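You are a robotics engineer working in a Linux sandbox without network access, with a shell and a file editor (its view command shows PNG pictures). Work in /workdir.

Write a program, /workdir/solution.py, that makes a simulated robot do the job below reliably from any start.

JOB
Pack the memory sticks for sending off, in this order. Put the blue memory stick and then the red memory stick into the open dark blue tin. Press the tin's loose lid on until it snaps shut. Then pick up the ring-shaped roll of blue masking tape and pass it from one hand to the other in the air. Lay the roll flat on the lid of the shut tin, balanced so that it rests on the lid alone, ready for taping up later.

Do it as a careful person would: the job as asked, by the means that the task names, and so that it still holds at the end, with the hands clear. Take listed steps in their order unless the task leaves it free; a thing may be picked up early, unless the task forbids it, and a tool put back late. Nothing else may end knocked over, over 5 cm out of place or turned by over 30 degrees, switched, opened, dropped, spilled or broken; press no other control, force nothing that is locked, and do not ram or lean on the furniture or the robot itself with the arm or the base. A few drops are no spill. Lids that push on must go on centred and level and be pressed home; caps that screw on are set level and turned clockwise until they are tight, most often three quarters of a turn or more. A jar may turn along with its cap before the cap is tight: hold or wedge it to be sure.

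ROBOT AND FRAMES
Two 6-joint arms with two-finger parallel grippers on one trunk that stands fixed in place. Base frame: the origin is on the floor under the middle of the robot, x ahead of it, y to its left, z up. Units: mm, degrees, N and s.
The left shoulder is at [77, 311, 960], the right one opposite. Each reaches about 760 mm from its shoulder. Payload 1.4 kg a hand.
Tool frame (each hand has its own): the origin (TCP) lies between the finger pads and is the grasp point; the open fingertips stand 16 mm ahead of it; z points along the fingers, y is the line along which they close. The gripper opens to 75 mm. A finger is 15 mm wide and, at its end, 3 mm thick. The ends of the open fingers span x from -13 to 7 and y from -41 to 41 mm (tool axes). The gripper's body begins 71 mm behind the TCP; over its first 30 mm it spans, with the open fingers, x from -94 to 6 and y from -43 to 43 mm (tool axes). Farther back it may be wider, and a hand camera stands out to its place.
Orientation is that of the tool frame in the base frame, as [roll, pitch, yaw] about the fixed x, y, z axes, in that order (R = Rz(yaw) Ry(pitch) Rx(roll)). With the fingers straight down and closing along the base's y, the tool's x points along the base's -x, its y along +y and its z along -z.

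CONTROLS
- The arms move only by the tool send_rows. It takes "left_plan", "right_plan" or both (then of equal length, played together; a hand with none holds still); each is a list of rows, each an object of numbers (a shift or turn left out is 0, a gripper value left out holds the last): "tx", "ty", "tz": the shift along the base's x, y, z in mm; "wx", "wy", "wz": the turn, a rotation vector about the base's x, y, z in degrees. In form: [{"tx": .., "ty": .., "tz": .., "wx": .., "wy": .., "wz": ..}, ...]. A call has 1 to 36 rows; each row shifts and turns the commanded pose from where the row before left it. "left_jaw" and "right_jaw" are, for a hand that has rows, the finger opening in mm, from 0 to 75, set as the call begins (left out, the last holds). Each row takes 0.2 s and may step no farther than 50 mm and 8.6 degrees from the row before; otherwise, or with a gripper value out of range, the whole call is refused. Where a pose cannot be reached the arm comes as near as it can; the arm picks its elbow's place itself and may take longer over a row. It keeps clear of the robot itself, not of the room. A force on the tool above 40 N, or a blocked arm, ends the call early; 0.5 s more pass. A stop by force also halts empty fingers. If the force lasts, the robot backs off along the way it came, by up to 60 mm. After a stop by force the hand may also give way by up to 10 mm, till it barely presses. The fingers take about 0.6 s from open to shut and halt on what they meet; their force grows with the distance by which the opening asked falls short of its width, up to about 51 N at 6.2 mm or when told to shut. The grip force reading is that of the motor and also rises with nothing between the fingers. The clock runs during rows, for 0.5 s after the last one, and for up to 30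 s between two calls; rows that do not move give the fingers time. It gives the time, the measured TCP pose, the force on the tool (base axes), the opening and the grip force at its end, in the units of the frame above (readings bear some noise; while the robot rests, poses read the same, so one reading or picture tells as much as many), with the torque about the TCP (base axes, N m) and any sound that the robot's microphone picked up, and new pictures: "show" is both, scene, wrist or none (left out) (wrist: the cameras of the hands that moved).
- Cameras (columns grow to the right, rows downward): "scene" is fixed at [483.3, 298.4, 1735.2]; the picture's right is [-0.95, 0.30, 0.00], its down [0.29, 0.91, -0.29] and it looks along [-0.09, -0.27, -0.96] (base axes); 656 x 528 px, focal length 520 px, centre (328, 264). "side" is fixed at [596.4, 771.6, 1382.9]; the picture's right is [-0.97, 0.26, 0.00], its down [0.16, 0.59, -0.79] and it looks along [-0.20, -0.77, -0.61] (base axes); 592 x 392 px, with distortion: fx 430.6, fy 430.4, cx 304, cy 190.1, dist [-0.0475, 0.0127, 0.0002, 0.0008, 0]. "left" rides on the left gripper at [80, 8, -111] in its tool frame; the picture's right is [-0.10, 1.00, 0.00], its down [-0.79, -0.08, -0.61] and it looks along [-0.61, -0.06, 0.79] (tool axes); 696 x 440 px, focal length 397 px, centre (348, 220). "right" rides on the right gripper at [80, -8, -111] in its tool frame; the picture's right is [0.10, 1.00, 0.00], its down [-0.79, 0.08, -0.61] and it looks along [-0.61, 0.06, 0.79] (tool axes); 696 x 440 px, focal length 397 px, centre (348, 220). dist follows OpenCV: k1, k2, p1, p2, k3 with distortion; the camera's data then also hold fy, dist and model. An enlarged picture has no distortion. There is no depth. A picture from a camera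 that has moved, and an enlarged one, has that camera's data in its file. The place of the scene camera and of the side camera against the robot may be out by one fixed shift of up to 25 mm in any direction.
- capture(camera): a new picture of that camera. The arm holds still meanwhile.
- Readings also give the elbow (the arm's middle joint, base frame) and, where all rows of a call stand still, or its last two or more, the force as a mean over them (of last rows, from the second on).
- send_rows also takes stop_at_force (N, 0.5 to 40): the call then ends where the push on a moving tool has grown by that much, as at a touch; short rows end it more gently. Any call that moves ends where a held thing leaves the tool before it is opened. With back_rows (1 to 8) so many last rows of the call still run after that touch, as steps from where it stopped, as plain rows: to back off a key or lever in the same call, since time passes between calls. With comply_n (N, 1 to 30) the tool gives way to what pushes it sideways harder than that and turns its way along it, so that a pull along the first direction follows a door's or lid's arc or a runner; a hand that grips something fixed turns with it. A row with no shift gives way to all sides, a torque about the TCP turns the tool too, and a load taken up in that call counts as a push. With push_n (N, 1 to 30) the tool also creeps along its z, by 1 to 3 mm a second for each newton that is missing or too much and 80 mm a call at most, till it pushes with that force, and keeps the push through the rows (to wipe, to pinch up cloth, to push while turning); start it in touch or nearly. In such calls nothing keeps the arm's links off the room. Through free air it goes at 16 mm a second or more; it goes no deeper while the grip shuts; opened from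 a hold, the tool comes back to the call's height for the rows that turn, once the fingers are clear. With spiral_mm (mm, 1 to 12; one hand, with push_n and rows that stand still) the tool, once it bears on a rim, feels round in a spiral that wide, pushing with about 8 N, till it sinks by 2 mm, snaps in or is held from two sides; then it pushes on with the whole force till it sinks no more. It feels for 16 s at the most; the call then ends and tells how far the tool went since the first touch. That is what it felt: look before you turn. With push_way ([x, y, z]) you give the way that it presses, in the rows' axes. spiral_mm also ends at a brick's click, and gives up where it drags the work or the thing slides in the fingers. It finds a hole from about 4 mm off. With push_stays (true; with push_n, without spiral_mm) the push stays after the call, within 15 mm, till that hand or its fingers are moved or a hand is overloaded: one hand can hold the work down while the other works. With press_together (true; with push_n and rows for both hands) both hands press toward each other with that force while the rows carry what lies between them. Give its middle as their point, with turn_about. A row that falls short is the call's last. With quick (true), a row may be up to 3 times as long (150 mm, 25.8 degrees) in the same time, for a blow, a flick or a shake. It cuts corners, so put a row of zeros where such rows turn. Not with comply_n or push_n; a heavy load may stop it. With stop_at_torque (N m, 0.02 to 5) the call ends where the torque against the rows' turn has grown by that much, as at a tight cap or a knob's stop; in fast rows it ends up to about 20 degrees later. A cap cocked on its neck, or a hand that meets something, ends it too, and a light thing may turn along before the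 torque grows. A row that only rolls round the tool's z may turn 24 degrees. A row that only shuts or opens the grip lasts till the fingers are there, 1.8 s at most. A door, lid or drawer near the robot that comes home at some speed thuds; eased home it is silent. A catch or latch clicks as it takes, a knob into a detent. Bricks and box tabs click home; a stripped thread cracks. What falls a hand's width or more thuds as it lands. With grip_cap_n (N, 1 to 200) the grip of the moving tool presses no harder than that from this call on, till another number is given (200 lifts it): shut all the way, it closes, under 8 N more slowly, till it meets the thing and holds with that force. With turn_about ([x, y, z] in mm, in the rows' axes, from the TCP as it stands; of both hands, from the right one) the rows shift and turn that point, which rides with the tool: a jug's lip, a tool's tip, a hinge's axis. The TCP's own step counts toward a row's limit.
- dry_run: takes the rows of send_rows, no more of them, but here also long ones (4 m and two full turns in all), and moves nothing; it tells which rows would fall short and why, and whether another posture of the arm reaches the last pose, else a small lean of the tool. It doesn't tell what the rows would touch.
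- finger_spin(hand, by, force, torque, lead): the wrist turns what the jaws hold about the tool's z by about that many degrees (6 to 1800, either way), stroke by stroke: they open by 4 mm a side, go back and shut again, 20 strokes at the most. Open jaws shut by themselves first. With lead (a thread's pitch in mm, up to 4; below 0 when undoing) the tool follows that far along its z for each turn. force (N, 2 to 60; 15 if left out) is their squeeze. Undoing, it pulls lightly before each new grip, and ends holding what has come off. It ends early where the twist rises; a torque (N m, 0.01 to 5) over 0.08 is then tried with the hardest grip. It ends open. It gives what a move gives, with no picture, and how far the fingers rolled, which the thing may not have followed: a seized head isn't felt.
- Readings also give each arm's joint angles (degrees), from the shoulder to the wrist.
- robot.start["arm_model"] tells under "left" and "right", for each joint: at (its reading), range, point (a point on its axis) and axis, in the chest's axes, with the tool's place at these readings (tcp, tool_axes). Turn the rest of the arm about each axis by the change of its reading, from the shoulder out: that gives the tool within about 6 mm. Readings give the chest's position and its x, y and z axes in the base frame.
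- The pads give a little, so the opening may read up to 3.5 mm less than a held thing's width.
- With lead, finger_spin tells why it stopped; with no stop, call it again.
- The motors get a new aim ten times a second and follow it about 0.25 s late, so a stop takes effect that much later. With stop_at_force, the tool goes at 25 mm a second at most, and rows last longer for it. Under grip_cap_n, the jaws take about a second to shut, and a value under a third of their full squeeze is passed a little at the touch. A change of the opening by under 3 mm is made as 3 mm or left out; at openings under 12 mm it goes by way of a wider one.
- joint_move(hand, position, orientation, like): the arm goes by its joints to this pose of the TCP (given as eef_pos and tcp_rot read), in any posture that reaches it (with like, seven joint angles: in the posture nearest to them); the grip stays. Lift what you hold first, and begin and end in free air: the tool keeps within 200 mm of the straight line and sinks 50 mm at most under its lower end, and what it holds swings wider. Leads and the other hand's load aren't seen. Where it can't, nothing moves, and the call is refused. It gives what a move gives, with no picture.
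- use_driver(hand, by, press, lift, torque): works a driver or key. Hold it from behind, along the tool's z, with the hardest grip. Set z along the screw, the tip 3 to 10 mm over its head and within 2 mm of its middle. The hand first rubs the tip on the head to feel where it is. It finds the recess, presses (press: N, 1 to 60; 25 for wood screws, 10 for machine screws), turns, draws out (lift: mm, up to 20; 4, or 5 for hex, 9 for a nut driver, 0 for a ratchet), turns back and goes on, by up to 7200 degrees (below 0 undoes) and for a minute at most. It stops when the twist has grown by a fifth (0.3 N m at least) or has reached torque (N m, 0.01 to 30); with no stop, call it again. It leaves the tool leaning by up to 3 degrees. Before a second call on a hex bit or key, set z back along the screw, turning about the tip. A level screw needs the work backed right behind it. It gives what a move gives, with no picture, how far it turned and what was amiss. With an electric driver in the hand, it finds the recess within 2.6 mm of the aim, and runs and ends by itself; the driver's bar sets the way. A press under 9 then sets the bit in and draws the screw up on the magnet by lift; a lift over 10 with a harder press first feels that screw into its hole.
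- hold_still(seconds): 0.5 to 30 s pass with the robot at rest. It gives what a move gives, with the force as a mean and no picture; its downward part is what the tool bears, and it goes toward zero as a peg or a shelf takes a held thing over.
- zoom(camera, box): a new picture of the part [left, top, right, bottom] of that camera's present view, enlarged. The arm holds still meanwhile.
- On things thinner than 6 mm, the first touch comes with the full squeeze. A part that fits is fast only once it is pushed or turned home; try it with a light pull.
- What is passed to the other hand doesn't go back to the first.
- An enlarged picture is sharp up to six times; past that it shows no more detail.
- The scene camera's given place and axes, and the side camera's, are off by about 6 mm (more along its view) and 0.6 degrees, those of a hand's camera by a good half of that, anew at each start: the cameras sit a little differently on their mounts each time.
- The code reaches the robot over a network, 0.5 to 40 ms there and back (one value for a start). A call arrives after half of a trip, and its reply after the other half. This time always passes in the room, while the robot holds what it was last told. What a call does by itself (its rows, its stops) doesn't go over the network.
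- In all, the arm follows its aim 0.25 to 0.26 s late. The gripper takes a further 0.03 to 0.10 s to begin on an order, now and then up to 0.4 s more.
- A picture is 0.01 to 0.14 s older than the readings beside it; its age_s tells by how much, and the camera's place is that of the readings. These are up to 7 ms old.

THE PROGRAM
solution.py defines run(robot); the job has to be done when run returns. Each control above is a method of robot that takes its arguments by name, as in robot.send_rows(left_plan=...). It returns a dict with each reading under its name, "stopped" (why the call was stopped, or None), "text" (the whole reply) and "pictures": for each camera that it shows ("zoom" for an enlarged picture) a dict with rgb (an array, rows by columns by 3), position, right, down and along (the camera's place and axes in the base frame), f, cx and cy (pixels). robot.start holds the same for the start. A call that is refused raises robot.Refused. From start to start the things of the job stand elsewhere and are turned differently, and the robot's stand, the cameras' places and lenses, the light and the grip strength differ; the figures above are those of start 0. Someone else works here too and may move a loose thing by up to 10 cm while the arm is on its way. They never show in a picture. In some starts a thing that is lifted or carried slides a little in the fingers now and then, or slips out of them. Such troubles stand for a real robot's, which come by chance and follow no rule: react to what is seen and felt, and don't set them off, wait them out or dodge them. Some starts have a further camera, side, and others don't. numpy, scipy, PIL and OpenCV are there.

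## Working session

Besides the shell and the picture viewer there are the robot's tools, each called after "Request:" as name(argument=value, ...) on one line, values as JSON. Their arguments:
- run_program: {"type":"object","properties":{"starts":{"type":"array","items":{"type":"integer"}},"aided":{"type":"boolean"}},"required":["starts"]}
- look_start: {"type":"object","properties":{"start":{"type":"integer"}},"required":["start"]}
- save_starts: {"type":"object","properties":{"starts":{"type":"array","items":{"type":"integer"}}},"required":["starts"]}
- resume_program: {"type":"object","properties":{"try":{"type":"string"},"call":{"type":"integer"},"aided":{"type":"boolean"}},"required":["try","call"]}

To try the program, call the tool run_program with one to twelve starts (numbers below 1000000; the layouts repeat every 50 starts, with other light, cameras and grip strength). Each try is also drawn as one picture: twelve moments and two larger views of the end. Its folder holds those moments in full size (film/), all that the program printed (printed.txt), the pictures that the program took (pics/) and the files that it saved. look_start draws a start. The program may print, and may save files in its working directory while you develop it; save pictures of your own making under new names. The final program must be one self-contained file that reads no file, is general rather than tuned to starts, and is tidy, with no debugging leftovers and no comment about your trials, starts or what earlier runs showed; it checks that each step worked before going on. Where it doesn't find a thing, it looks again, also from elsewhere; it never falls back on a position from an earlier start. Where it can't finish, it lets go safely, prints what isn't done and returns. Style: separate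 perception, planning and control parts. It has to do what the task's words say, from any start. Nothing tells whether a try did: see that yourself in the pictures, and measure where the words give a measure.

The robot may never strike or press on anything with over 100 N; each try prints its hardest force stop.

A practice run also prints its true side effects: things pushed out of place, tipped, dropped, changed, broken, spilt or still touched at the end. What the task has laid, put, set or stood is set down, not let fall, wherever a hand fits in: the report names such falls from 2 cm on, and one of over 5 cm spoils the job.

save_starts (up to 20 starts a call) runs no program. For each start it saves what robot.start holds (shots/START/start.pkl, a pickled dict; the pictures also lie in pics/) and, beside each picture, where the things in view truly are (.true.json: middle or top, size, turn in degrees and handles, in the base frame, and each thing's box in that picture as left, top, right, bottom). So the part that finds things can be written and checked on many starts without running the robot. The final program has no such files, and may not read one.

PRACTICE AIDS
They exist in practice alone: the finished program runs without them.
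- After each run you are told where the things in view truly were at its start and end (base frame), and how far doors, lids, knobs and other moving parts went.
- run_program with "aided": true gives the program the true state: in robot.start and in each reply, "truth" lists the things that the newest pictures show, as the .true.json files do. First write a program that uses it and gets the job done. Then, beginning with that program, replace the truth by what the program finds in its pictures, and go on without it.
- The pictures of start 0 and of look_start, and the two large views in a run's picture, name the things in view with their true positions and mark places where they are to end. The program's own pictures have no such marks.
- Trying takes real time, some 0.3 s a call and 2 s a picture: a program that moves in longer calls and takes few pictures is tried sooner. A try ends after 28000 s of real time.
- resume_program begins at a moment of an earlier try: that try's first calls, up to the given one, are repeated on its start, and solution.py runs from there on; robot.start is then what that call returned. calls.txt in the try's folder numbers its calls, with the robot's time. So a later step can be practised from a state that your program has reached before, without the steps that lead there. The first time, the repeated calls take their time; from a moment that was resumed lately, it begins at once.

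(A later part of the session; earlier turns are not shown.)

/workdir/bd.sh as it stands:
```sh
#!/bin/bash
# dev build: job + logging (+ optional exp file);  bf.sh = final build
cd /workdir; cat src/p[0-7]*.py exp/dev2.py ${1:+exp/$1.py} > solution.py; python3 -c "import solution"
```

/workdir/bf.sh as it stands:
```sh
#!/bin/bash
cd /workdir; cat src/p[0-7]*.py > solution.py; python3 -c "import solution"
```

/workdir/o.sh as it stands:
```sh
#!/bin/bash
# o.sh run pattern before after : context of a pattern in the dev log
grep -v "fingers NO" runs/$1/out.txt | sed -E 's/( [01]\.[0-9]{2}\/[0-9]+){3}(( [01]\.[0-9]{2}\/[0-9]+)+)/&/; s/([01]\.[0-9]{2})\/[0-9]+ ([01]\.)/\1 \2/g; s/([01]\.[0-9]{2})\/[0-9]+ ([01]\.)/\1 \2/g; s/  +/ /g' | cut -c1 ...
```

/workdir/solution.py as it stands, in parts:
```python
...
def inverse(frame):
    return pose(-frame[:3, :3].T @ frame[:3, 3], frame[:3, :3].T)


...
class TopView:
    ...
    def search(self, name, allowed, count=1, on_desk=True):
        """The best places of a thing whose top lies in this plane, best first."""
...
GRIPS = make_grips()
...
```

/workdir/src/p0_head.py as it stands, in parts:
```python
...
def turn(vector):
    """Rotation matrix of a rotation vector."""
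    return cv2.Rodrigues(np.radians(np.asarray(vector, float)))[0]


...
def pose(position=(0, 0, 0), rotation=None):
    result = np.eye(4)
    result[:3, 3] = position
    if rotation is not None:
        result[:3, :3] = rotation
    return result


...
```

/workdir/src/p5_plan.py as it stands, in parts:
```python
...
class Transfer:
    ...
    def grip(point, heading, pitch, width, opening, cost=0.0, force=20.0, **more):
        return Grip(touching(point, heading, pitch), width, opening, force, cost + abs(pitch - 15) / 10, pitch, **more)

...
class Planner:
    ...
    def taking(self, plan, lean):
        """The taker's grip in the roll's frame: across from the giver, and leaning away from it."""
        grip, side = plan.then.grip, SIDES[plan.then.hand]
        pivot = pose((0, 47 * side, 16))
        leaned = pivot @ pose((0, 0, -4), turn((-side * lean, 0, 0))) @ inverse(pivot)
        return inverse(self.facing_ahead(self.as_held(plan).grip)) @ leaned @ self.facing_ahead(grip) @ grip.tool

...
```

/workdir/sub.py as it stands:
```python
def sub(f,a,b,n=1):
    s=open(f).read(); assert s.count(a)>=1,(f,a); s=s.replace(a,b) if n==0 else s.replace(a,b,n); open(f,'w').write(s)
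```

```bash
cd /workdir; ./bf.sh; grep -v "fingers NO" runs/031_start34/out.txt | sed -E 's/sh[01]\.[0-9].* d([0-9])/d\1/; s/  +/ /g' | cut -c1-140 | tail -26; grep -E 'down .*\[.*\].*\[.*\].*\[' runs/031_start34/out.txt | cut -c1-120; grep -l "roll cannot be put" runs/*/out.txt
```

```text
 push 132 1 [ 458.6 -128.2 783.3] F [-0.4, -0.4, 2.8] ([458.0, -125.0, 758.0], 750.0) ([458.0, -125.0, 769.0], 767.0)
 jaw 133 right 75.0 -> 74.9 grip 0.1 F [-0.2, -0.2, 0.8]
PLAN #134 t=196 left roll -> None pitch 35 open 46 merit 33 5
 137 l roll@desk ok d6.8/1.0 [535.8 240.6 749.1] yaw -0.2 tilt 0.0 ERR [-1.1 0.6 -0.4] 0
 140 l roll@desk ok d4.2/0.2 [535.9 241.3 748.5] yaw -0.3 tilt 0.0 ERR [-1.1 1.3 -1. ] 0
 143 l roll@desk ok d0.8/0.1 [535.8 241.4 748.4] yaw -0.2 tilt 0.0 ERR [-1.2 1.4 -1.1] 0
 down 144 True [ 0.9 0.9 3.5 0. -0.3 0.3] F [-3.9, 0.7, 1.5] 
 jaw 145 left 0 -> 17.8 grip 32.2 F [-1.3, 0.5, 1.4]
 147 l roll@left ok d2.9/0.9 [ 9.6 -45.7 19.2] yaw -179.3 tilt 35.3 ERR [-1.1 2.2 -0.2] 0
 meeting [476.8 45.8 814.5] 10
 149 l roll@left ok d0.1/0.3 [ 9.6 -45.8 19.3] yaw -178.9 tilt 35.3 ERR [ 0.5 -0.3 0.2] 0
 152 r roll@left ok d4.0/0.2 [ 9.6 -45.8 19.3] yaw -178.9 tilt 35.3 ERR [ 0.9 1.3 -0.5] 0
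 154 r roll@left ok d0.6/0.1 [ 9.6 -45.8 19.3] yaw -178.8 tilt 35.3 ERR [ 1.1 1.4 -0.6] 0
 156 r roll@left ok d1.1/0.2 [ 9.6 -45.8 19.3] yaw -178.7 tilt 35.3 ERR [ 1. 1.3 -0.7] 0
 jaw 158 right 0 -> 22.1 grip 36.0 F [-5.6, -1.2, -0.5]
 jaw 159 left 60 -> 59.5 grip 0.1 F [-1.7, 1.0, -0.1]
 163 r roll@right ok d5.5/2.0 [-5.1 45.4 18.7] yaw 166.7 tilt 5.9 ERR [ 1.9 1. -0.6] 0
 165 r roll@right ok d0.1/0.3 [-5. 45.4 18.6] yaw 166.9 tilt 6.0 ERR [ 0.3 -0.8 0. ] 0
 165 r shut tin@desk ok d3.0/0.8 [ 460.8 -123.4 748.8] yaw 39.3 tilt 0.0 ERR [ 1.8 1.6 -1.7] 1
 168 r roll@right ok d0.1/0.1 [-5. 45.4 18.5] yaw 167.0 tilt 6.0 ERR [ 0.7 2.3 -2.5] 0
 down 169 True [-1.1 0.8 1. -0.1 0.1 0.1] F [-0.8, -0.5, 1.7] 
 jaw 170 right 46 -> 45.9 grip 0.1 F [-2.9, -1.6, 2.2]
FINISH 171 roll
 173 r roll@shut tin ok d5.7/0.7 [ 1.6 0.6 19.4] yaw -15.5 tilt 0.6 ERR [ 2.3 -0.6 -2.1] 0
 173 r shut tin@desk ok d4.4/1.3 [ 461.8 -120.5 749.2] yaw 39.1 tilt 0.0 ERR [ 3.9 -3.5 -1.3] 2
END calls 174 clock 266.7 real 793
  down 69 True [-1.2 -0.4 -0.4 -0.3  0.1 -0.1] F [-4.5, -2.4, 3.0] [ 1.  0. 12.]
  down 79 True [ 1.6  1.   1.   0.2 -0.3 -0. ] F [-3.2, -3.0, 3.5] [-3. -1. 10.]
  down 89 True [ 2.5  1.6  1.   0.5 -0.4  0.2] F [-3.7, -3.4, 4.1] [-4. -3. 11.]
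  down 101 True [ 1.8  0.3  1.3  0.  -0.3  0.1] F [-4.2, -2.2, 2.4] [-3. -2. 10.]
  down 111 True [ 0.8 -0.   0.9  0.1 -0.5  0. ] F [-6.1, -2.4, 3.0] [-4. -2. 10.]
  down 127 True [ 0.4  0.6 -0.3  0.   0.1  0.1] F [-5.5, -3.3, 3.2] [ 1.  0. 12.]
runs/020_start62/out.txt
```

```bash
cd /workdir; ./o.sh 020_start62 "roll cannot" 5 0 | sed -E 's/sh[01]\.[0-9].* d([0-9])/d\1/'; python3 - <<'E'
import re,glob,collections,numpy as np
R=collections.defaultdict(list)
for f in sorted(glob.glob('/workdir/runs/02[4-9]*/out.txt')+glob.glob('/workdir/runs/031*/out.txt')):
    L=open(f).read().split('\n')
    for i,l in enumerate(L):
        if re.search(r'jaw \d+ (left|right) 60 ->',l):
            lean=[int(x.split()[-1]) for x in L[:i] if 'meeting' in x][-1]
            gp=[x for x in L[:i] if x.startswith('PLAN')][-1]; p=(re.search(r'pitch (\d+)',gp).group(1),gp.split()[-1])
            n=[x for x in L[i:i+6] if 'roll@' in x]
            if n:
                m=re.search(r'\[\s*([-\d.]+)\s+([-\d.]+)\s+([-\d.]+)\s*\] yaw',n[0]); R[(p,lean)].append((float(m.group(1)),float(m.group(3))))
for k in sorted(R): print(k,' '.join(f'{z:.1f}' for x,z in R[k]))
exec(open('/workdir/solution.py').read())
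for g in GRIPS['roll'][:10]: print(g.hands,g.pitch,np.round(inverse(g.tool)[:3,3],1),end='; ')
E
```

```text
 down 143 True [-0.2 0.5 2.7 0.1 0. -0.2] F [-1.2, -0.8, 1.8] 
 jaw 144 right 0 -> 17.7 grip 33.0 F [-2.1, -1.3, 0.6]
 146 r roll@right ok d1.5/2.7 [ 4.8 46.2 16.3] yaw 
 148 r roll@right ok d0.2/4.7 [ 4.9 46.1 16.1] yaw
 148 r shut tin@desk ok d2.2/0.5 [488.1 37.9 748.5] yaw 104.9 tilt 0.0 ERR [ 1.2 -3.1 -2. ] -0
Trouble: the roll cannot be put in its place as it is held.
(('35', '5'), 10) 18.7
(('35', '5'), 13) 23.9 19.3 20.2
(('35', '5'), 16) 21.1
(('35', '5'), 18) 21.3
(('35', '5'), 19) 22.3
(('5', '35'), 10) 21.1 20.3 23.0 20.8
(('5', '35'), 13) 20.2 19.9 22.3
(('5', '35'), 16) 19.1 20.0 21.3 20.3 23.0 22.3 20.3 21.0 20.6 21.7 19.8 22.2 22.2 21.0
(('5', '35'), 19) 23.6 21.6 21.4 22.0 19.4 21.3 22.5 22.2 21.0 20.9 21.6 20.1 21.0 22.4 21.6
(('5', '35'), 22) 21.9 22.4
('left',) 5 [ -5. -47.  24.]; ('left',) 12 [ -0.9 -47.   24.6]; ('left',) 20 [  3.8 -47.   24.2]; ('left',) 28 [  8.2 -47.   22.7]; ('left',) 35 [ 11.7 -47.   20.4]; ('right',) 5 [-5. 47. 24.]; ('right',) 12 [-0.9 47.  24.6]; ('right',) 20 [ 3.8 47.  24.2]; ('right',) 28 [ 8.2 47.  22.7]; ('right',) 35 [11.7 47.  20.4]; 
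```

```bash
cd /workdir; cat > /tmp/e.py <<'E'
from sub import sub
sub('src/p5_plan.py','''        leaned = pivot @ pose((0, 0, -4), turn((-side * lean, 0, 0))) @ inverse(pivot)
''','''        deeper = 1 + grip.pitch / 12        # the roll settles out of slanting fingers as the giver lets go
        leaned = pivot @ pose((0, 0, -deeper), turn((-side * lean, 0, 0))) @ inverse(pivot)
''')
E
PYTHONPATH=. python3 /tmp/e.py; ./bd.sh e34
```

```text
(no output)
```

Request:
run_program(starts=[1014,2115,3216,4317,5418,6519,7620,8721,9822,10923,11024,12125], aided=true)

```text
start 1014: the program ran to its end; ended at 227 s after 129 calls; force stops 0; side effects: none; picture: runs/032_start1014/film.png
truly, at the start (base frame, mm): memory stick middle [450.0, 98.0, 754.0], turned 0.0 degrees; tin middle [478.0, 16.0, 758.0], turned -1.0 degrees; memory stick middle [460.0, -262.0, 754.0], turned 0.0 degrees; masking tape middle [364.0, 289.0, 762.0], turned -136.0 degrees; tin lid middle [460.0, -180.0, 751.0], turned 0.0 degrees; patch lead plug middle [635.0, 0.0, 756.0], turned -112.0 degrees; patch lead plug middle [635.0, 110.0, 756.0], turned 112.0 degrees; field recorder stop key middle [650.0, 246.0, 790.0], slid to -0.0 (shut 0.0, open 2.0); field recorder record key middle [650.0, 278.0, 790.0], slid to -0.0 (shut 0.0, open 2.0); patch lead middle [674.0, 57.0, 753.0]; microfibre cloth middle [736.0, -284.0, 753.0], its own corners [[566.0, -450.0, 753.0], [890.0, -452.0, 753.0], [898.0, -129.0, 754.0], [575.0, -127.0, 753.0]], 100% lying open; recorder level wheel middle [670.0, 216.0, 771.0], turned to 135.0 degrees (shut 0.0, open 270.0)
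truly, at the end (base frame, mm): memory stick middle [479.0, 25.0, 758.0], turned -90.0 degrees; tin middle [475.0, 15.0, 758.0], turned -1.0 degrees; memory stick middle [477.0, 3.0, 758.0], turned 89.0 degrees; masking tape middle [477.0, 14.0, 783.0], turned -105.0 degrees; tin lid middle [475.0, 15.0, 769.0], turned 0.0 degrees; memory card middle [620.0, 467.0, 772.0], turned -90.0 degrees; memory card middle [620.0, 433.0, 772.0], turned -90.0 degrees; memory card middle [620.0, 399.0, 772.0], turned -90.0 degrees; card rack middle [620.0, 450.0, 759.0], turned -90.0 degrees
truly, parts that move: field recorder stop key slides from 0 (shut) to 2 (open) mm: -0 at the start, -0 to -0 on the way, -0 at the end; field recorder record key slides from 0 (shut) to 2 (open) mm: -0 at the start, -0 to -0 on the way, -0 at the end; recorder level wheel turns from 0 (shut) to 270 (open) degrees: 135 at the start, 135 to 135 on the way, 135 at the end; recorder power switch slides from 0 (shut) to 8 (open) mm: 0 at the start, 0 to 0 on the way, 0 at the end; top pedestal drawer slides from 0 (shut) to 455 (open) mm: 0 at the start, 0 to 0 on the way, 0 at the end; test key slides from 0 (shut) to 2 (open) mm: -0 at the start, -0 to -0 on the way, -0 at the end
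END calls 129 clock 227.5 real 589

start 2115: the program ran to its end; ended at 202 s after 123 calls; force stops 0; side effects: none; picture: runs/032_start2115/film.png
truly, at the start (base frame, mm): memory stick middle [500.0, 98.0, 754.0], turned 0.0 degrees; tin middle [471.0, 3.0, 758.0], turned 88.0 degrees; memory stick middle [510.0, -262.0, 754.0], turned 0.0 degrees; masking tape middle [468.0, 253.0, 762.0], turned 156.0 degrees; tin lid middle [510.0, -180.0, 751.0], turned 0.0 degrees; patch lead plug middle [685.0, 0.0, 756.0], turned -112.0 degrees; patch lead plug middle [685.0, 110.0, 756.0], turned 112.0 degrees
truly, at the end (base frame, mm): memory stick middle [461.0, 2.0, 758.0], turned -3.0 degrees; tin middle [473.0, 2.0, 758.0], turned 88.0 degrees; memory stick middle [485.0, 0.0, 758.0], turned -2.0 degrees; masking tape middle [471.0, 0.0, 783.0], turned -175.0 degrees; tin lid middle [473.0, 2.0, 769.0], turned 87.0 degrees
truly, parts that move: field recorder stop key slides from 0 (shut) to 2 (open) mm: -0 at the start, -0 to -0 on the way, -0 at the end; recorder level wheel turns from 0 (shut) to 270 (open) degrees: 135 at the start, 135 to 135 on the way, 135 at the end; field recorder record key slides from 0 (shut) to 2 (open) mm: -0 at the start, -0 to -0 on the way, -0 at the end; recorder power switch slides from 0 (shut) to 8 (open) mm: 0 at the start, 0 to 0 on the way, 0 at the end; top pedestal drawer slides from 0 (shut) to 455 (open) mm: 0 at the start, 0 to 0 on the way, 0 at the end; test key slides from 0 (shut) to 2 (open) mm: -0 at the start, -0 to -0 on the way, -0 at the end
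END calls 123 clock 201.9 real 520

start 3216: the program ran to its end; ended at 202 s after 138 calls; force stops 0; side effects: none; picture: runs/032_start3216/film.png
truly, at the start (base frame, mm): memory stick middle [500.0, 48.0, 754.0], turned 0.0 degrees; tin middle [500.0, -127.0, 758.0], turned -58.0 degrees; memory stick middle [510.0, -312.0, 754.0], turned 0.0 degrees; masking tape middle [468.0, 219.0, 762.0], turned 20.0 degrees; tin lid middle [510.0, -230.0, 751.0], turned 0.0 degrees; memory card middle [670.0, 417.0, 772.0], turned -90.0 degrees; memory card middle [670.0, 451.0, 772.0], turned -90.0 degrees; memory card middle [670.0, 383.0, 772.0], turned -90.0 degrees; card rack middle [670.0, 400.0, 759.0], turned -90.0 degrees; memory card middle [670.0, 349.0, 772.0], turned -90.0 degrees; solid state drive middle [644.0, 630.0, 808.0], turned -90.0 degrees
truly, at the end (base frame, mm): memory stick middle [490.0, -136.0, 758.0], turned 31.0 degrees; tin middle [502.0, -130.0, 758.0], turned -59.0 degrees; memory stick middle [512.0, -123.0, 758.0], turned 31.0 degrees; masking tape middle [499.0, -132.0, 783.0], turned 34.0 degrees; tin lid middle [502.0, -130.0, 769.0], turned -59.0 degrees
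truly, parts that move: top pedestal drawer slides from 0 (shut) to 455 (open) mm: 0 at the start, 0 to 0 on the way, 0 at the end; recorder level wheel turns from 0 (shut) to 270 (open) degrees: 135 at the start, 135 to 135 on the way, 135 at the end; field recorder stop key slides from 0 (shut) to 2 (open) mm: -0 at the start, -0 to -0 on the way, -0 at the end; field recorder record key slides from 0 (shut) to 2 (open) mm: -0 at the start, -0 to -0 on the way, -0 at the end; recorder power switch slides from 0 (shut) to 8 (open) mm: 0 at the start, 0 to 0 on the way, 0 at the end; middle pedestal drawer slides from 0 (shut) to 455 (open) mm: 0 at the start, 0 to 0 on the way, 0 at the end; test key slides from 0 (shut) to 2 (open) mm: -0 at the start, -0 to -0 on the way, -0 at the end
END calls 138 clock 202.3 real 549

start 4317: the program ran to its end; ended at 318 s after 176 calls; force stops 0; side effects: none; picture: runs/032_start4317/film.png
truly, at the start (base frame, mm): memory stick middle [550.0, 98.0, 754.0], turned 0.0 degrees; tin middle [606.0, -75.0, 758.0], turned 70.0 degrees; memory stick middle [560.0, -262.0, 754.0], turned 0.0 degrees; masking tape middle [614.0, 335.0, 762.0], turned -158.0 degrees; tin lid middle [560.0, -180.0, 751.0], turned 0.0 degrees
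truly, at the end (base frame, mm): memory stick middle [557.0, -70.0, 758.0], turned -20.0 degrees; tin middle [568.0, -74.0, 758.0], turned 70.0 degrees; memory stick middle [581.0, -77.0, 758.0], turned -20.0 degrees; masking tape middle [568.0, -75.0, 783.0], turned 110.0 degrees; tin lid middle [568.0, -74.0, 769.0], turned 69.0 degrees
truly, parts that move: top pedestal drawer slides from 0 (shut) to 455 (open) mm: 0 at the start, 0 to 0 on the way, 0 at the end; recorder level wheel turns from 0 (shut) to 270 (open) degrees: 135 at the start, 135 to 135 on the way, 135 at the end; field recorder stop key slides from 0 (shut) to 2 (open) mm: -0 at the start, -0 to -0 on the way, -0 at the end; field recorder record key slides from 0 (shut) to 2 (open) mm: -0 at the start, -0 to -0 on the way, -0 at the end; test key slides from 0 (shut) to 2 (open) mm: -0 at the start, -0 to -0 on the way, -0 at the end; middle pedestal drawer slides from 0 (shut) to 455 (open) mm: 0 at the start, 0 to 0 on the way, 0 at the end; recorder power switch slides from 0 (shut) to 8 (open) mm: 0 at the start, 0 to 0 on the way, 0 at the end
Trouble: the right hand met something on its way down.
Trouble: the roll is not under the hand.
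END calls 176 clock 317.6 real 776

start 5418: the program ran to its end; ended at 282 s after 157 calls; force stops 0; side effects: none; picture: runs/032_start5418/film.png
truly, at the start (base frame, mm): memory stick middle [550.0, 148.0, 754.0], turned 0.0 degrees; tin middle [562.0, 57.0, 758.0], turned 162.0 degrees; memory stick middle [560.0, -212.0, 754.0], turned 0.0 degrees; masking tape middle [568.0, 340.0, 762.0], turned -105.0 degrees; tin lid middle [560.0, -130.0, 751.0], turned 0.0 degrees
truly, at the end (base frame, mm): memory stick middle [504.0, 49.0, 758.0], turned -108.0 degrees; tin middle [501.0, 38.0, 758.0], turned 162.0 degrees; memory stick middle [498.0, 29.0, 758.0], turned 73.0 degrees; masking tape middle [504.0, 35.0, 783.0], turned -109.0 degrees; tin lid middle [501.0, 38.0, 769.0], turned -18.0 degrees
truly, parts that move: recorder level wheel turns from 0 (shut) to 270 (open) degrees: 135 at the start, 135 to 135 on the way, 135 at the end; field recorder stop key slides from 0 (shut) to 2 (open) mm: -0 at the start, -0 to -0 on the way, -0 at the end; field recorder record key slides from 0 (shut) to 2 (open) mm: -0 at the start, -0 to -0 on the way, -0 at the end; recorder power switch slides from 0 (shut) to 8 (open) mm: 0 at the start, 0 to 0 on the way, 0 at the end; top pedestal drawer slides from 0 (shut) to 455 (open) mm: 0 at the start, 0 to 0 on the way, 0 at the end
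END calls 157 clock 281.6 real 711

start 6519: the program ran to its end; ended at 528 s after 268 calls; force stops 0; side effects: none; picture: runs/032_start6519/film.png
truly, at the start (base frame, mm): memory stick middle [450.0, 98.0, 754.0], turned 0.0 degrees; tin middle [356.0, 19.0, 758.0], turned -167.0 degrees; memory stick middle [460.0, -262.0, 754.0], turned 0.0 degrees; masking tape middle [465.0, 327.0, 762.0], turned -156.0 degrees; tin lid middle [460.0, -180.0, 751.0], turned 0.0 degrees; patch lead plug middle [635.0, 0.0, 756.0], turned -112.0 degrees; memory card middle [620.0, 467.0, 772.0], turned -90.0 degrees; memory card middle [620.0, 501.0, 772.0], turned -90.0 degrees; memory card middle [620.0, 433.0, 772.0], turned -90.0 degrees; memory card middle [620.0, 399.0, 772.0], turned -90.0 degrees; card rack middle [620.0, 450.0, 759.0], turned -90.0 degrees; patch lead plug middle [635.0, 110.0, 756.0], turned 112.0 degrees
truly, at the end (base frame, mm): memory stick middle [351.0, 33.0, 758.0], turned -72.0 degrees; tin middle [355.0, 19.0, 758.0], turned -167.0 degrees; memory stick middle [358.0, 3.0, 758.0], turned 103.0 degrees; masking tape middle [384.0, 186.0, 762.0], turned -176.0 degrees; tin lid middle [355.0, 19.0, 769.0], turned 14.0 degrees; memory card middle [620.0, 467.0, 772.0], turned -90.0 degrees; memory card middle [620.0, 433.0, 772.0], turned -90.0 degrees; memory card middle [620.0, 501.0, 772.0], turned -90.0 degrees; memory card middle [620.0, 399.0, 772.0], turned -90.0 degrees; card rack middle [620.0, 450.0, 759.0], turned -90.0 degrees
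truly, parts that move: field recorder stop key slides from 0 (shut) to 2 (open) mm: -0 at the start, -0 to -0 on the way, -0 at the end; recorder level wheel turns from 0 (shut) to 270 (open) degrees: 135 at the start, 135 to 135 on the way, 135 at the end; field recorder record key slides from 0 (shut) to 2 (open) mm: -0 at the start, -0 to -0 on the way, -0 at the end; recorder power switch slides from 0 (shut) to 8 (open) mm: 0 at the start, 0 to 0 on the way, 0 at the end; top pedestal drawer slides from 0 (shut) to 455 (open) mm: 0 at the start, 0 to 0 on the way, 0 at the end; middle pedestal drawer slides from 0 (shut) to 455 (open) mm: 0 at the start, 0 to 0 on the way, 0 at the end; test key slides from 0 (shut) to 2 (open) mm: -0 at the start, -0 to -0 on the way, -0 at the end
Trouble: the blue stick is not under the hand.
Trouble: the blue stick is not where it was.
Trouble: the right arm was stopped: out of reach.
Trouble: the right hand met something on its way down.
Trouble: the right hand met something on its way down.
Trouble: the right hand met something on its way down.
Trouble: the right hand met something on its way down.
Trouble: the right hand met something on its way down.
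Trouble: the right hand met something on its way down.
Trouble: the right hand met something on its way down.
Trouble: the right hand met something on its way down.
Not done: passing the roll over and laying it on the lid.
END calls 268 clock 528.0 real 1182

start 7620: the program ran to its end; ended at 335 s after 194 calls; force stops 0; side effects: none; picture: runs/032_start7620/film.png
truly, at the start (base frame, mm): memory stick middle [450.0, 148.0, 754.0], turned 0.0 degrees; tin middle [463.0, -35.0, 758.0], turned 54.0 degrees; memory stick middle [460.0, -212.0, 754.0], turned 0.0 degrees; masking tape middle [395.0, 327.0, 762.0], turned -36.0 degrees; tin lid middle [460.0, -130.0, 751.0], turned 0.0 degrees; patch lead plug middle [635.0, 160.0, 756.0], turned 112.0 degrees; patch lead plug middle [635.0, 50.0, 756.0], turned -112.0 degrees; field recorder stop key middle [650.0, 296.0, 790.0], slid to -0.0 (shut 0.0, open 2.0); field recorder record key middle [650.0, 328.0, 790.0], slid to -0.0 (shut 0.0, open 2.0); recorder level wheel middle [670.0, 266.0, 771.0], turned to 135.0 degrees (shut 0.0, open 270.0); patch lead middle [674.0, 107.0, 753.0]; recorder power switch middle [652.0, 372.0, 792.0], slid to 0.0 (shut 0.0, open 8.0); field recorder middle [718.0, 330.0, 769.0], turned -90.0 degrees; memory card middle [620.0, 449.0, 772.0], turned -90.0 degrees; memory card middle [620.0, 483.0, 772.0], turned -90.0 degrees
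truly, at the end (base frame, mm): memory stick middle [455.0, -35.0, 758.0], turned -33.0 degrees; tin middle [463.0, -39.0, 758.0], turned 58.0 degrees; memory stick middle [472.0, -47.0, 758.0], turned 146.0 degrees; masking tape middle [461.0, -42.0, 783.0], turned -13.0 degrees; tin lid middle [463.0, -39.0, 769.0], turned 56.0 degrees; memory card middle [620.0, 449.0, 772.0], turned -90.0 degrees; memory card middle [620.0, 483.0, 772.0], turned -90.0 degrees; memory card middle [620.0, 517.0, 772.0], turned -90.0 degrees; card rack middle [620.0, 500.0, 759.0], turned -90.0 degrees; memory card middle [620.0, 551.0, 772.0], turned -90.0 degrees
truly, parts that move: field recorder stop key slides from 0 (shut) to 2 (open) mm: -0 at the start, -0 to -0 on the way, -0 at the end; field recorder record key slides from 0 (shut) to 2 (open) mm: -0 at the start, -0 to -0 on the way, -0 at the end; recorder level wheel turns from 0 (shut) to 270 (open) degrees: 135 at the start, 135 to 135 on the way, 135 at the end; recorder power switch slides from 0 (shut) to 8 (open) mm: 0 at the start, 0 to 0 on the way, 0 at the end; top pedestal drawer slides from 0 (shut) to 455 (open) mm: 0 at the start, 0 to 0 on the way, 0 at the end; test key slides from 0 (shut) to 2 (open) mm: -0 at the start, -0 to -0 on the way, -0 at the end; tester switch turns from -12 (shut) to 12 (open) degrees: -12 at the start, -12 to -12 on the way, -12 at the end
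Trouble: the red stick cannot be put in its place as it is held.
Trouble: the red stick cannot be put in its place as it is held.
END calls 194 clock 334.6 real 911

start 8721: the program ran to its end; ended at 268 s after 141 calls; force stops 0; side effects: none; picture: runs/032_start8721/film.png
truly, at the start (base frame, mm): memory stick middle [500.0, 98.0, 754.0], turned 0.0 degrees; tin middle [452.0, -34.0, 758.0], turned 119.0 degrees; memory stick middle [510.0, -262.0, 754.0], turned 0.0 degrees; masking tape middle [487.0, 265.0, 762.0], turned -10.0 degrees; tin lid middle [510.0, -180.0, 751.0], turned 0.0 degrees; patch lead plug middle [685.0, 0.0, 756.0], turned -112.0 degrees
truly, at the end (base frame, mm): memory stick middle [444.0, -38.0, 758.0], turned 29.0 degrees; tin middle [454.0, -35.0, 758.0], turned 119.0 degrees; memory stick middle [464.0, -28.0, 758.0], turned 28.0 degrees; masking tape middle [454.0, -37.0, 783.0], turned 4.0 degrees; tin lid middle [454.0, -35.0, 769.0], turned 119.0 degrees
truly, parts that move: top pedestal drawer slides from 0 (shut) to 455 (open) mm: 0 at the start, 0 to 0 on the way, 0 at the end; recorder level wheel turns from 0 (shut) to 270 (open) degrees: 135 at the start, 135 to 135 on the way, 135 at the end; field recorder stop key slides from 0 (shut) to 2 (open) mm: -0 at the start, -0 to -0 on the way, -0 at the end; field recorder record key slides from 0 (shut) to 2 (open) mm: -0 at the start, -0 to -0 on the way, -0 at the end; recorder power switch slides from 0 (shut) to 8 (open) mm: 0 at the start, 0 to 0 on the way, 0 at the end; test key slides from 0 (shut) to 2 (open) mm: -0 at the start, -0 to -0 on the way, -0 at the end
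Trouble: the blue stick is not under the hand.
END calls 141 clock 267.9 real 710

start 9822: the program ran to its end; ended at 210 s after 120 calls; force stops 0; side effects: none; picture: runs/032_start9822/film.png
truly, at the start (base frame, mm): memory stick middle [500.0, 98.0, 754.0], turned 0.0 degrees; tin middle [397.0, 2.0, 758.0], turned -141.0 degrees; memory stick middle [510.0, -262.0, 754.0], turned 0.0 degrees; masking tape middle [423.0, 316.0, 762.0], turned 164.0 degrees; tin lid middle [510.0, -180.0, 751.0], turned 0.0 degrees; patch lead plug middle [685.0, 0.0, 756.0], turned -112.0 degrees; memory card middle [670.0, 467.0, 772.0], turned -90.0 degrees; memory card middle [670.0, 501.0, 772.0], turned -90.0 degrees; memory card middle [670.0, 433.0, 772.0], turned -90.0 degrees
truly, at the end (base frame, mm): memory stick middle [392.0, 13.0, 758.0], turned -51.0 degrees; tin middle [399.0, 3.0, 758.0], turned -141.0 degrees; memory stick middle [409.0, -9.0, 758.0], turned 129.0 degrees; masking tape middle [398.0, -1.0, 783.0], turned -155.0 degrees; tin lid middle [399.0, 3.0, 769.0], turned 40.0 degrees
truly, parts that move: top pedestal drawer slides from 0 (shut) to 455 (open) mm: 0 at the start, 0 to 0 on the way, 0 at the end; field recorder stop key slides from 0 (shut) to 2 (open) mm: -0 at the start, -0 to -0 on the way, -0 at the end; recorder level wheel turns from 0 (shut) to 270 (open) degrees: 135 at the start, 135 to 135 on the way, 135 at the end; field recorder record key slides from 0 (shut) to 2 (open) mm: -0 at the start, -0 to -0 on the way, -0 at the end; recorder power switch slides from 0 (shut) to 8 (open) mm: 0 at the start, 0 to 0 on the way, 0 at the end; middle pedestal drawer slides from 0 (shut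) to 455 (open) mm: 0 at the start, 0 to 0 on the way, 0 at the end
END calls 120 clock 209.9 real 538

start 10923: the program ran to its end; ended at 238 s after 123 calls; force stops 0; side effects: none; picture: runs/032_start10923/film.png
truly, at the start (base frame, mm): memory stick middle [500.0, 148.0, 754.0], turned 0.0 degrees; tin middle [462.0, 23.0, 758.0], turned -2.0 degrees; memory stick middle [510.0, -212.0, 754.0], turned 0.0 degrees; masking tape middle [478.0, 359.0, 762.0], turned 95.0 degrees; tin lid middle [510.0, -130.0, 751.0], turned 0.0 degrees; patch lead plug middle [685.0, 160.0, 756.0], turned 112.0 degrees; field recorder stop key middle [700.0, 296.0, 790.0], slid to -0.0 (shut 0.0, open 2.0); field recorder record key middle [700.0, 328.0, 790.0], slid to -0.0 (shut 0.0, open 2.0); recorder power switch middle [702.0, 372.0, 792.0], slid to 0.0 (shut 0.0, open 8.0); recorder level wheel middle [720.0, 266.0, 771.0], turned to 135.0 degrees (shut 0.0, open 270.0); patch lead plug middle [685.0, 50.0, 756.0], turned -112.0 degrees; memory card middle [670.0, 449.0, 772.0], turned -90.0 degrees; memory card middle [670.0, 483.0, 772.0], turned -90.0 degrees; patch lead middle [724.0, 107.0, 753.0]; field recorder middle [768.0, 330.0, 769.0], turned -90.0 degrees; card rack middle [670.0, 500.0, 759.0], turned -90.0 degrees
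truly, at the end (base frame, mm): memory stick middle [460.0, 33.0, 758.0], turned -91.0 degrees; tin middle [461.0, 23.0, 758.0], turned -1.0 degrees; memory stick middle [461.0, 11.0, 758.0], turned 89.0 degrees; masking tape middle [461.0, 21.0, 783.0], turned 123.0 degrees; tin lid middle [461.0, 23.0, 769.0], turned -2.0 degrees
truly, parts that move: field recorder stop key slides from 0 (shut) to 2 (open) mm: -0 at the start, -0 to -0 on the way, -0 at the end; field recorder record key slides from 0 (shut) to 2 (open) mm: -0 at the start, -0 to -0 on the way, -0 at the end; recorder power switch slides from 0 (shut) to 8 (open) mm: 0 at the start, 0 to 0 on the way, 0 at the end; recorder level wheel turns from 0 (shut) to 270 (open) degrees: 135 at the start, 135 to 135 on the way, 135 at the end; top pedestal drawer slides from 0 (shut) to 455 (open) mm: 0 at the start, 0 to 0 on the way, 0 at the end
END calls 123 clock 237.7 real 625

start 11024: the program ran to its end; ended at 222 s after 134 calls; force stops 0; side effects: none; picture: runs/032_start11024/film.png
truly, at the start (base frame, mm): memory stick middle [500.0, 98.0, 754.0], turned 0.0 degrees; tin middle [493.0, -33.0, 758.0], turned 163.0 degrees; memory stick middle [510.0, -262.0, 754.0], turned 0.0 degrees; masking tape middle [515.0, 337.0, 762.0], turned -3.0 degrees; tin lid middle [510.0, -180.0, 751.0], turned 0.0 degrees; patch lead plug middle [685.0, 0.0, 756.0], turned -112.0 degrees; memory card middle [670.0, 467.0, 772.0], turned -90.0 degrees; memory card middle [670.0, 433.0, 772.0], turned -90.0 degrees; memory card middle [670.0, 501.0, 772.0], turned -90.0 degrees; memory card middle [670.0, 399.0, 772.0], turned -90.0 degrees; card rack middle [670.0,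 450.0, 759.0], turned -90.0 degrees
truly, at the end (base frame, mm): memory stick middle [496.0, -21.0, 758.0], turned 72.0 degrees; tin middle [489.0, -31.0, 758.0], turned 162.0 degrees; memory stick middle [487.0, -42.0, 758.0], turned 72.0 degrees; masking tape middle [489.0, -34.0, 783.0], turned 22.0 degrees; tin lid middle [489.0, -31.0, 769.0], turned -17.0 degrees
truly, parts that move: top pedestal drawer slides from 0 (shut) to 455 (open) mm: 0 at the start, 0 to 0 on the way, 0 at the end; recorder level wheel turns from 0 (shut) to 270 (open) degrees: 135 at the start, 135 to 135 on the way, 135 at the end; field recorder stop key slides from 0 (shut) to 2 (open) mm: -0 at the start, -0 to -0 on the way, -0 at the end; field recorder record key slides from 0 (shut) to 2 (open) mm: -0 at the start, -0 to -0 on the way, -0 at the end; recorder power switch slides from 0 (shut) to 8 (open) mm: 0 at the start, 0 to 0 on the way, 0 at the end; middle pedestal drawer slides from 0 (shut) to 455 (open) mm: 0 at the start, 0 to 0 on the way, 0 at the end; test key slides from 0 (shut) to 2 (open) mm: -0 at the start, -0 to -0 on the way, -0 at the end
END calls 134 clock 221.9 real 599

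start 12125: the program ran to its end; ended at 243 s after 137 calls; force stops 0; side effects: none; picture: runs/032_start12125/film.png
truly, at the start (base frame, mm): memory stick middle [500.0, 98.0, 754.0], turned 0.0 degrees; tin middle [541.0, -39.0, 758.0], turned 116.0 degrees; memory stick middle [510.0, -262.0, 754.0], turned 0.0 degrees; masking tape middle [420.0, 268.0, 762.0], turned 66.0 degrees; tin lid middle [510.0, -180.0, 751.0], turned 0.0 degrees; memory card middle [670.0, 433.0, 772.0], turned -90.0 degrees; memory card middle [670.0, 467.0, 772.0], turned -90.0 degrees; memory card middle [670.0, 399.0, 772.0], turned -90.0 degrees; card rack middle [670.0, 450.0, 759.0], turned -90.0 degrees
truly, at the end (base frame, mm): memory stick middle [521.0, -31.0, 758.0], turned 26.0 degrees; tin middle [506.0, -38.0, 758.0], turned 115.0 degrees; memory stick middle [499.0, -43.0, 758.0], turned 25.0 degrees; masking tape middle [501.0, -43.0, 783.0], turned 87.0 degrees; tin lid middle [506.0, -38.0, 769.0], turned 115.0 degrees
truly, parts that move: recorder level wheel turns from 0 (shut) to 270 (open) degrees: 135 at the start, 135 to 135 on the way, 135 at the end; top pedestal drawer slides from 0 (shut) to 455 (open) mm: 0 at the start, 0 to 0 on the way, 0 at the end; field recorder stop key slides from 0 (shut) to 2 (open) mm: -0 at the start, -0 to -0 on the way, -0 at the end; field recorder record key slides from 0 (shut) to 2 (open) mm: -0 at the start, -0 to -0 on the way, -0 at the end; recorder power switch slides from 0 (shut) to 8 (open) mm: 0 at the start, 0 to 0 on the way, 0 at the end; test key slides from 0 (shut) to 2 (open) mm: -0 at the start, -0 to -0 on the way, -0 at the end
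END calls 137 clock 242.5 real 655
```

```bash
cd /workdir; f(){ grep -v "fingers NO" runs/$1/out.txt | sed -E 's/sh[01]\.[0-9].* d([0-9])/d\1/; s/  +/ /g' | cut -c1-200; }; f 032_start6519 | grep -B14 -A42 "out of reach" | head -75
```

```text
PLAN #105 t=182 left roll -> None pitch 5 open 46 merit 33 35
 108 l roll@desk ok d3.8/1.1 [470.5 324.8 746.6] yaw -0.1 tilt 0.1 ERR [ 5.5 -2.2 -2.9] 0
 111 l roll@desk ok d0.5/0.3 [470.9 324.6 746.6] yaw -0.3 tilt 0.1 ERR [ 5.9 -2.4 -2.9] 0
 down 112 True [ 1.5 1. 3.3 -0. -0.3 0.2] F [-2.1, 0.3, 1.5] 
 jaw 113 left 0 -> 19.1 grip 32.2 F [-2.2, 0.0, 2.1]
 115 l roll@left ok d1.3/0.3 [ -6.9 -46. 19.3] yaw -179.7 tilt 5.0 ERR [ 6.4 -1.5 -3.2] 0
 meeting [471.5 45.6 810.6] 19
 117 l roll@left ok d4.1/6.4 [ -3. -46. 20.4] yaw -179.1 tilt 11.4 ERR [ 8. -3. -2.] 0
 120 r roll@left ok d4.1/0.6 [ -3. -46. 20.4] yaw -179.2 tilt 11.4 ERR [ 7.7 -1.4 -3.5] 0
 122 r roll@left ok d0.9/0.3 [ -3. -46. 20.4] yaw -179.1 tilt 11.4 ERR [ 7.3 -1.4 -3.3] 0
 124 r roll@left ok d0.8/0.2 [ -3. -46. 20.4] yaw -179.0 tilt 11.4 ERR [ 7.3 -1.6 -3.2] 0
 jaw 126 right 0 -> 22.4 grip 32.7 F [0.2, 0.3, 0.4]
 jaw 127 left 60 -> 59.9 grip 0.0 F [-3.9, 2.9, -0.2]
 131 r roll@right ok d1.8/2.4 [11.8 45.3 20.4] yaw 162.9 tilt 35.9 ERR [ 7.1 -3. -2.8] 0
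 # 132 right hand out of reach, approached as far as the arm can: row 11 (row 11: the arm would meet the robot's body; short by 6.0 mm and 1.0 degrees)
 WHY 0 ease 48.6 room 6.2 99.0 {'shut tin': np.float64(3.7)}
 WHY 15 ease 49.8 room 6.2 99.0 {'shut tin': np.float64(3.7)}
 WHY 30 ease 49.5 room 6.2 99.0 {'shut tin': np.float64(3.7)}
 WHY 45 ease 47.9 room 6.2 99.0 {'shut tin': np.float64(3.8)}
 WHY 60 ease 45.2 room 6.2 99.0 {'shut tin': np.float64(3.7)}
 WHY 75 ease 41.4 room 6.2 99.0 {'shut tin': np.float64(3.7)}
 WHY 90 ease 36.6 room 6.2 99.0 {'shut tin': np.float64(3.7)}
 WHY 105 ease 30.9 room 6.2 99.0 {'shut tin': np.float64(3.7)}
 WHY 120 ease 24.1 room 6.2 99.0 {'shut tin': np.float64(3.7)}
 WHY 135 ease 13.9 room 6.2 99.0 {'shut tin': np.float64(3.8)}
 WHY -45 ease 13.2 room 6.2 99.0 {'shut tin': np.float64(3.8)}
 WHY -30 ease 33.9 room 6.2 99.0 {'shut tin': np.float64(3.7)}
 WHY -15 ease 45.9 room 6.2 99.0 {'shut tin': np.float64(3.7)}
Trouble: the right arm was stopped: out of reach.
 134 r roll@right ok d2.2/4.2 [ 9.8 45.7 20.7] yaw 164.5 tilt 32.6 ERR [ 8.5 1.4 -0.7] 0
 137 r roll@right ok d2.9/4.5 [ 8.4 45.8 23.3] yaw 165.4 tilt 28.1 ERR [10.2 1.2 0.4] 0
 140 r roll@right ok d0.0/0.2 [ 8.4 45.8 23.3] yaw 165.2 tilt 28.1 ERR [11. 0.6 0.6] 0
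 143 r roll@right ok d0.0/0.1 [ 8.4 45.8 23.3] yaw 165.2 tilt 28.1 ERR [10.7 1. -0.1] 0
 down 144 True [-2.6 -3.1 -4.2 0.6 1.2 -0.3] F [-1.8, -5.8, 1.4] 
 jaw 145 right 46 -> 45.8 grip 0.1 F [-0.5, -0.4, 1.4]
PLAN #148 t=266 right roll -> shut tin [ 0. 0. 20.] yaw 0.0 tilt 0.0 pitch 28 open 46 merit 28 
 151 r roll@desk ok d3.5/0.7 [393.3 187.4 746.1] yaw -0.2 tilt 0.0 ERR [ 9.3 1.4 -3.4] 0
 154 r roll@desk ok d1.1/0.9 [393.2 187.3 746.3] yaw -1.2 tilt 0.0 ERR [ 9.2 1.3 -3.2] 0
 157 r roll@desk ok d0.5/0.1 [393.2 187.3 746.3] yaw -1.2 tilt 0.0 ERR [ 9.2 1.3 -3.2] 0
 160 r roll@desk ok d0.2/0.1 [393.2 187.3 746.3] yaw -1.1 tilt 0.0 ERR [ 9.2 1.3 -3.2] 0
 down 161 None [-5. -6.8 -6.8 -1.5 1.3 0. ] F [-3.7, -6.6, 1.3] 
Trouble: the right hand met something on its way down.
PLAN #163 t=299 right roll -> shut tin [ 0. 0. 20.] yaw 15.0 tilt 0.0 pitch 28 open 46 merit 28 
 166 r roll@desk ok d0.6/0.1 [393.2 187.3 746.4] yaw -1.1 tilt 0.0 ERR [ 9.2 1.3 -3.1] 0
 169 r roll@desk ok d0.8/0.2 [393.1 187.2 746.5] yaw -1.3 tilt 0.0 ERR [ 9.1 1.2 -3. ] 0
 172 r roll@desk ok d0.3/0.3 [393.1 187.2 746.5] yaw -1.5 tilt 0.0 ERR [ 9.1 1.2 -3. ] 0
 175 r roll@desk ok d0.3/0.1 [393.1 187.2 746.5] yaw -1.6 tilt 0.0 ERR [ 9.1 1.2 -3. ] 0
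 down 176 None [-2.8 -6.6 -6.6 -1.3 1.3 -0.3] F [-0.8, -4.8, 1.0] 
Trouble: the right hand met something on its way down.
PLAN #178 t=332 right roll -> shut tin [ 0. 0. 20.] yaw 15.0 tilt 0.0 pitch 28 open 46 merit 28 
 181 r roll@desk ok d0.9/0.1 [393.1 187.2 746.5] yaw -1.6 tilt 0.0 ERR [ 9.1 1.2 -3. ] 0
 184 r roll@desk ok d1.0/0.3 [393. 187.1 746.6] yaw -1.5 tilt 0.0 ERR [ 9. 1.1 -2.9] 0
 187 r roll@desk ok d0.5/0.2 [393.1 187.1 746.7] yaw -1.4 tilt 0.0 ERR [ 9.1 1.1 -2.8] 0
 190 r roll@desk ok d1.0/0.2 [393.1 187.1 746.7] yaw -1.4 tilt 0.0 ERR [ 9.1 1.1 -2.8] 0
 down 191 None [-5.1 -6.7 -7. -1.3 1.6 -0.3] F [-0.8, -2.3, 0.7] 
Trouble: the right hand met something on its way down.
PLAN #193 t=365 right roll -> shut tin [ 0. 0. 20.] yaw 15.0 tilt 0.0 pitch 28 open 46 merit 28 
 196 r roll@desk ok d0.9/0.1 [393.1 187.1 746.7] yaw -1.4 tilt 0.0 ERR [ 9.1 1.1 -2.8] 0
 199 r roll@desk ok d0.7/0.2 [393. 187.1 746.8] yaw -1.3 tilt 0.0 ERR [ 9. 1.1 -2.7] 0
 202 r roll@desk ok d0.3/0.2 [393. 187.1 746.8] yaw -1.3 tilt 0.0 ERR [ 9. 1.1 -2.7] 0
 205 r roll@desk ok d0.2/0.2 [393.1 187.1 746.8] yaw -1.2 tilt 0.0 ERR [ 9.1 1.1 -2.7] 0
 down 206 None [-4.9 -6.8 -6.8 -1.4 1.6 -0.2] F [-3.4, -5.1, 0.9] 
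Trouble: the right hand met something on its way down.
PLAN #208 t=398 right roll -> shut tin [ 0. 0. 20.] yaw 15.0 tilt 0.0 pitch 28 open 46 merit 28 
 211 r roll@desk ok d0.3/0.1 [393.1 187.1 746.8] yaw -1.2 tilt 0.0 ERR [ 9.1 1.1 -2.7] 0
 214 r roll@desk ok d0.3/0.2 [393.1 187.1 746.9] yaw -1.2 tilt 0.0 ERR [ 9.1 1.1 -2.6] 0
 217 r roll@desk ok d0.3/0.2 [393.1 187.1 747. ] yaw -1.3 tilt 0.0 ERR [ 9.1 1.1 -2.5] 0
 220 r roll@desk ok d0.3/0.1 [393.1 187.1 747. ] yaw -1.2 tilt 0.0 ERR [ 9.1 1.1 -2.5] 0
 down 221 None [-5.5 -8.3 -5.9 -1.5 1.5 -0.4] F [-3.9, -6.3, 0.9] 
Trouble: the right hand met something on its way down.
PLAN #223 t=430 right roll -> shut tin [ 0. 0. 20.] yaw 15.0 tilt 0.0 pitch 28 open 46 merit 28 
```

```bash
cd /workdir; f(){ grep -v "fingers NO" runs/$1/out.txt | sed -E 's/sh[01]\.[0-9].* d([0-9])/d\1/; s/  +/ /g' | cut -c1-150; }; f 032_start7620 | grep -B9 "cannot be put" | head -22; echo; f 032_start4317 | grep -B5 "met some"
```

```text
 jaw 39 right 0 -> 55.0 grip 16.6 F [-1.4, -1.0, 4.3]
 41 r red stick@right ok d0.7/1.4 [ 6.5 0. 16.5] yaw 89.4 tilt 18.2 ERR [ 6.2 3.4 -2.3] 1
 43 r red stick@right ok d0.3/0.7 [ 6.7 0. 16.3] yaw 89.4 tilt 17.5 ERR [ 6. 2.4 -1.4] 1
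 43 r tin@desk ok d2.4/0.5 [467.3 -32.4 747.4] yaw 54.3 tilt 0.0 ERR [ 4.3 2.6 -2.1] 0
 43 r blue stick@tin ok d0.8/0.1 [1.8 8.8 4. ] yaw 0.3 tilt 0.0 ERR [ 5.2 2.3 -2.6] 1
 WHY 0 ease 20.1 room 0.4 40.0 {'roll': 99.0, 'lid': np.float64(40.0), 'tin': np.float64(5.7), 'blue stick': np.float64(2.9)}
 WHY 180 ease 1.7 room 2.5 30.3 {'roll': 99.0, 'lid': np.float64(30.3), 'tin': np.float64(5.7), 'blue stick': np.float64(2.8)}
 WHY 0 ease 22.1 room 2.1 54.1 {'roll': 99.0, 'lid': np.float64(54.1), 'tin': np.float64(5.7), 'blue stick': np.float64(-8.0)}
 WHY 180 ease 4.4 room 0.4 44.3 {'roll': 99.0, 'lid': np.float64(44.3), 'tin': np.float64(5.7), 'blue stick': np.float64(-8.0)}
Trouble: the red stick cannot be put in its place as it is held.
--
 jaw 60 right 0 -> 55.0 grip 17.3 F [-1.4, -0.8, 3.6]
 62 r red stick@right ok d0.3/1.8 [ 5.9 -0.1 16.7] yaw 89.3 tilt 18.8 ERR [ 4.8 3.2 -2.7] 1
 64 r red stick@right ok d0.3/0.9 [ 6.1 -0. 16.4] yaw 89.4 tilt 18.0 ERR [ 5.5 3.4 -1.3] 1
 64 r tin@desk ok d2.2/0.2 [467.3 -32. 746.9] yaw 54.3 tilt 0.1 ERR [ 4.3 3. -2.6] 0
 64 r blue stick@tin ok d0.2/0.1 [1.8 8.9 4. ] yaw 0.1 tilt 0.0 ERR [ 5.1 2.7 -3.1] 0
 WHY 0 ease 20.2 room 0.3 40.0 {'roll': 99.0, 'lid': np.float64(40.0), 'tin': np.float64(5.7), 'blue stick': np.float64(3.0)}
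 WHY 180 ease 1.7 room 2.8 30.3 {'roll': 99.0, 'lid': np.float64(30.3), 'tin': np.float64(5.7), 'blue stick': np.float64(3.0)}
 WHY 0 ease 22.1 room 2.2 54.1 {'roll': 99.0, 'lid': np.float64(54.1), 'tin': np.float64(5.7), 'blue stick': np.float64(-8.0)}
 WHY 180 ease 4.3 room 0.3 44.3 {'roll': 99.0, 'lid': np.float64(44.3), 'tin': np.float64(5.7), 'blue stick': np.float64(-8.0)}
Trouble: the red stick cannot be put in its place as it is held.

 64 r tin@desk ok d2.5/0.7 [570.5 -72. 749.2] yaw 70.3 tilt 0.0 ERR [ 4.5 2. -0.3] 0
 64 r blue stick@tin ok d1.0/0.3 [ 0.3 11.3 4. ] yaw -0.1 tilt 0.0 ERR [ 4.9 2. -0.8] 0
 67 r red stick@right ok d0.0/0.1 [ 9.4 -0.1 15. ] yaw 89.3 tilt 37.2 ERR [ 5.5 2.5 -0.4] 2
 67 r tin@desk ok d0.8/0.2 [570.5 -72. 749.1] yaw 70.3 tilt 0.0 ERR [ 4.5 2. -0.4] 0
 down 68 None [-3.3 -0.5 -5.5 0.1 1. 0.2] F [-6.5, -4.3, 3.1] 
Trouble: the right hand met something on its way down.
```

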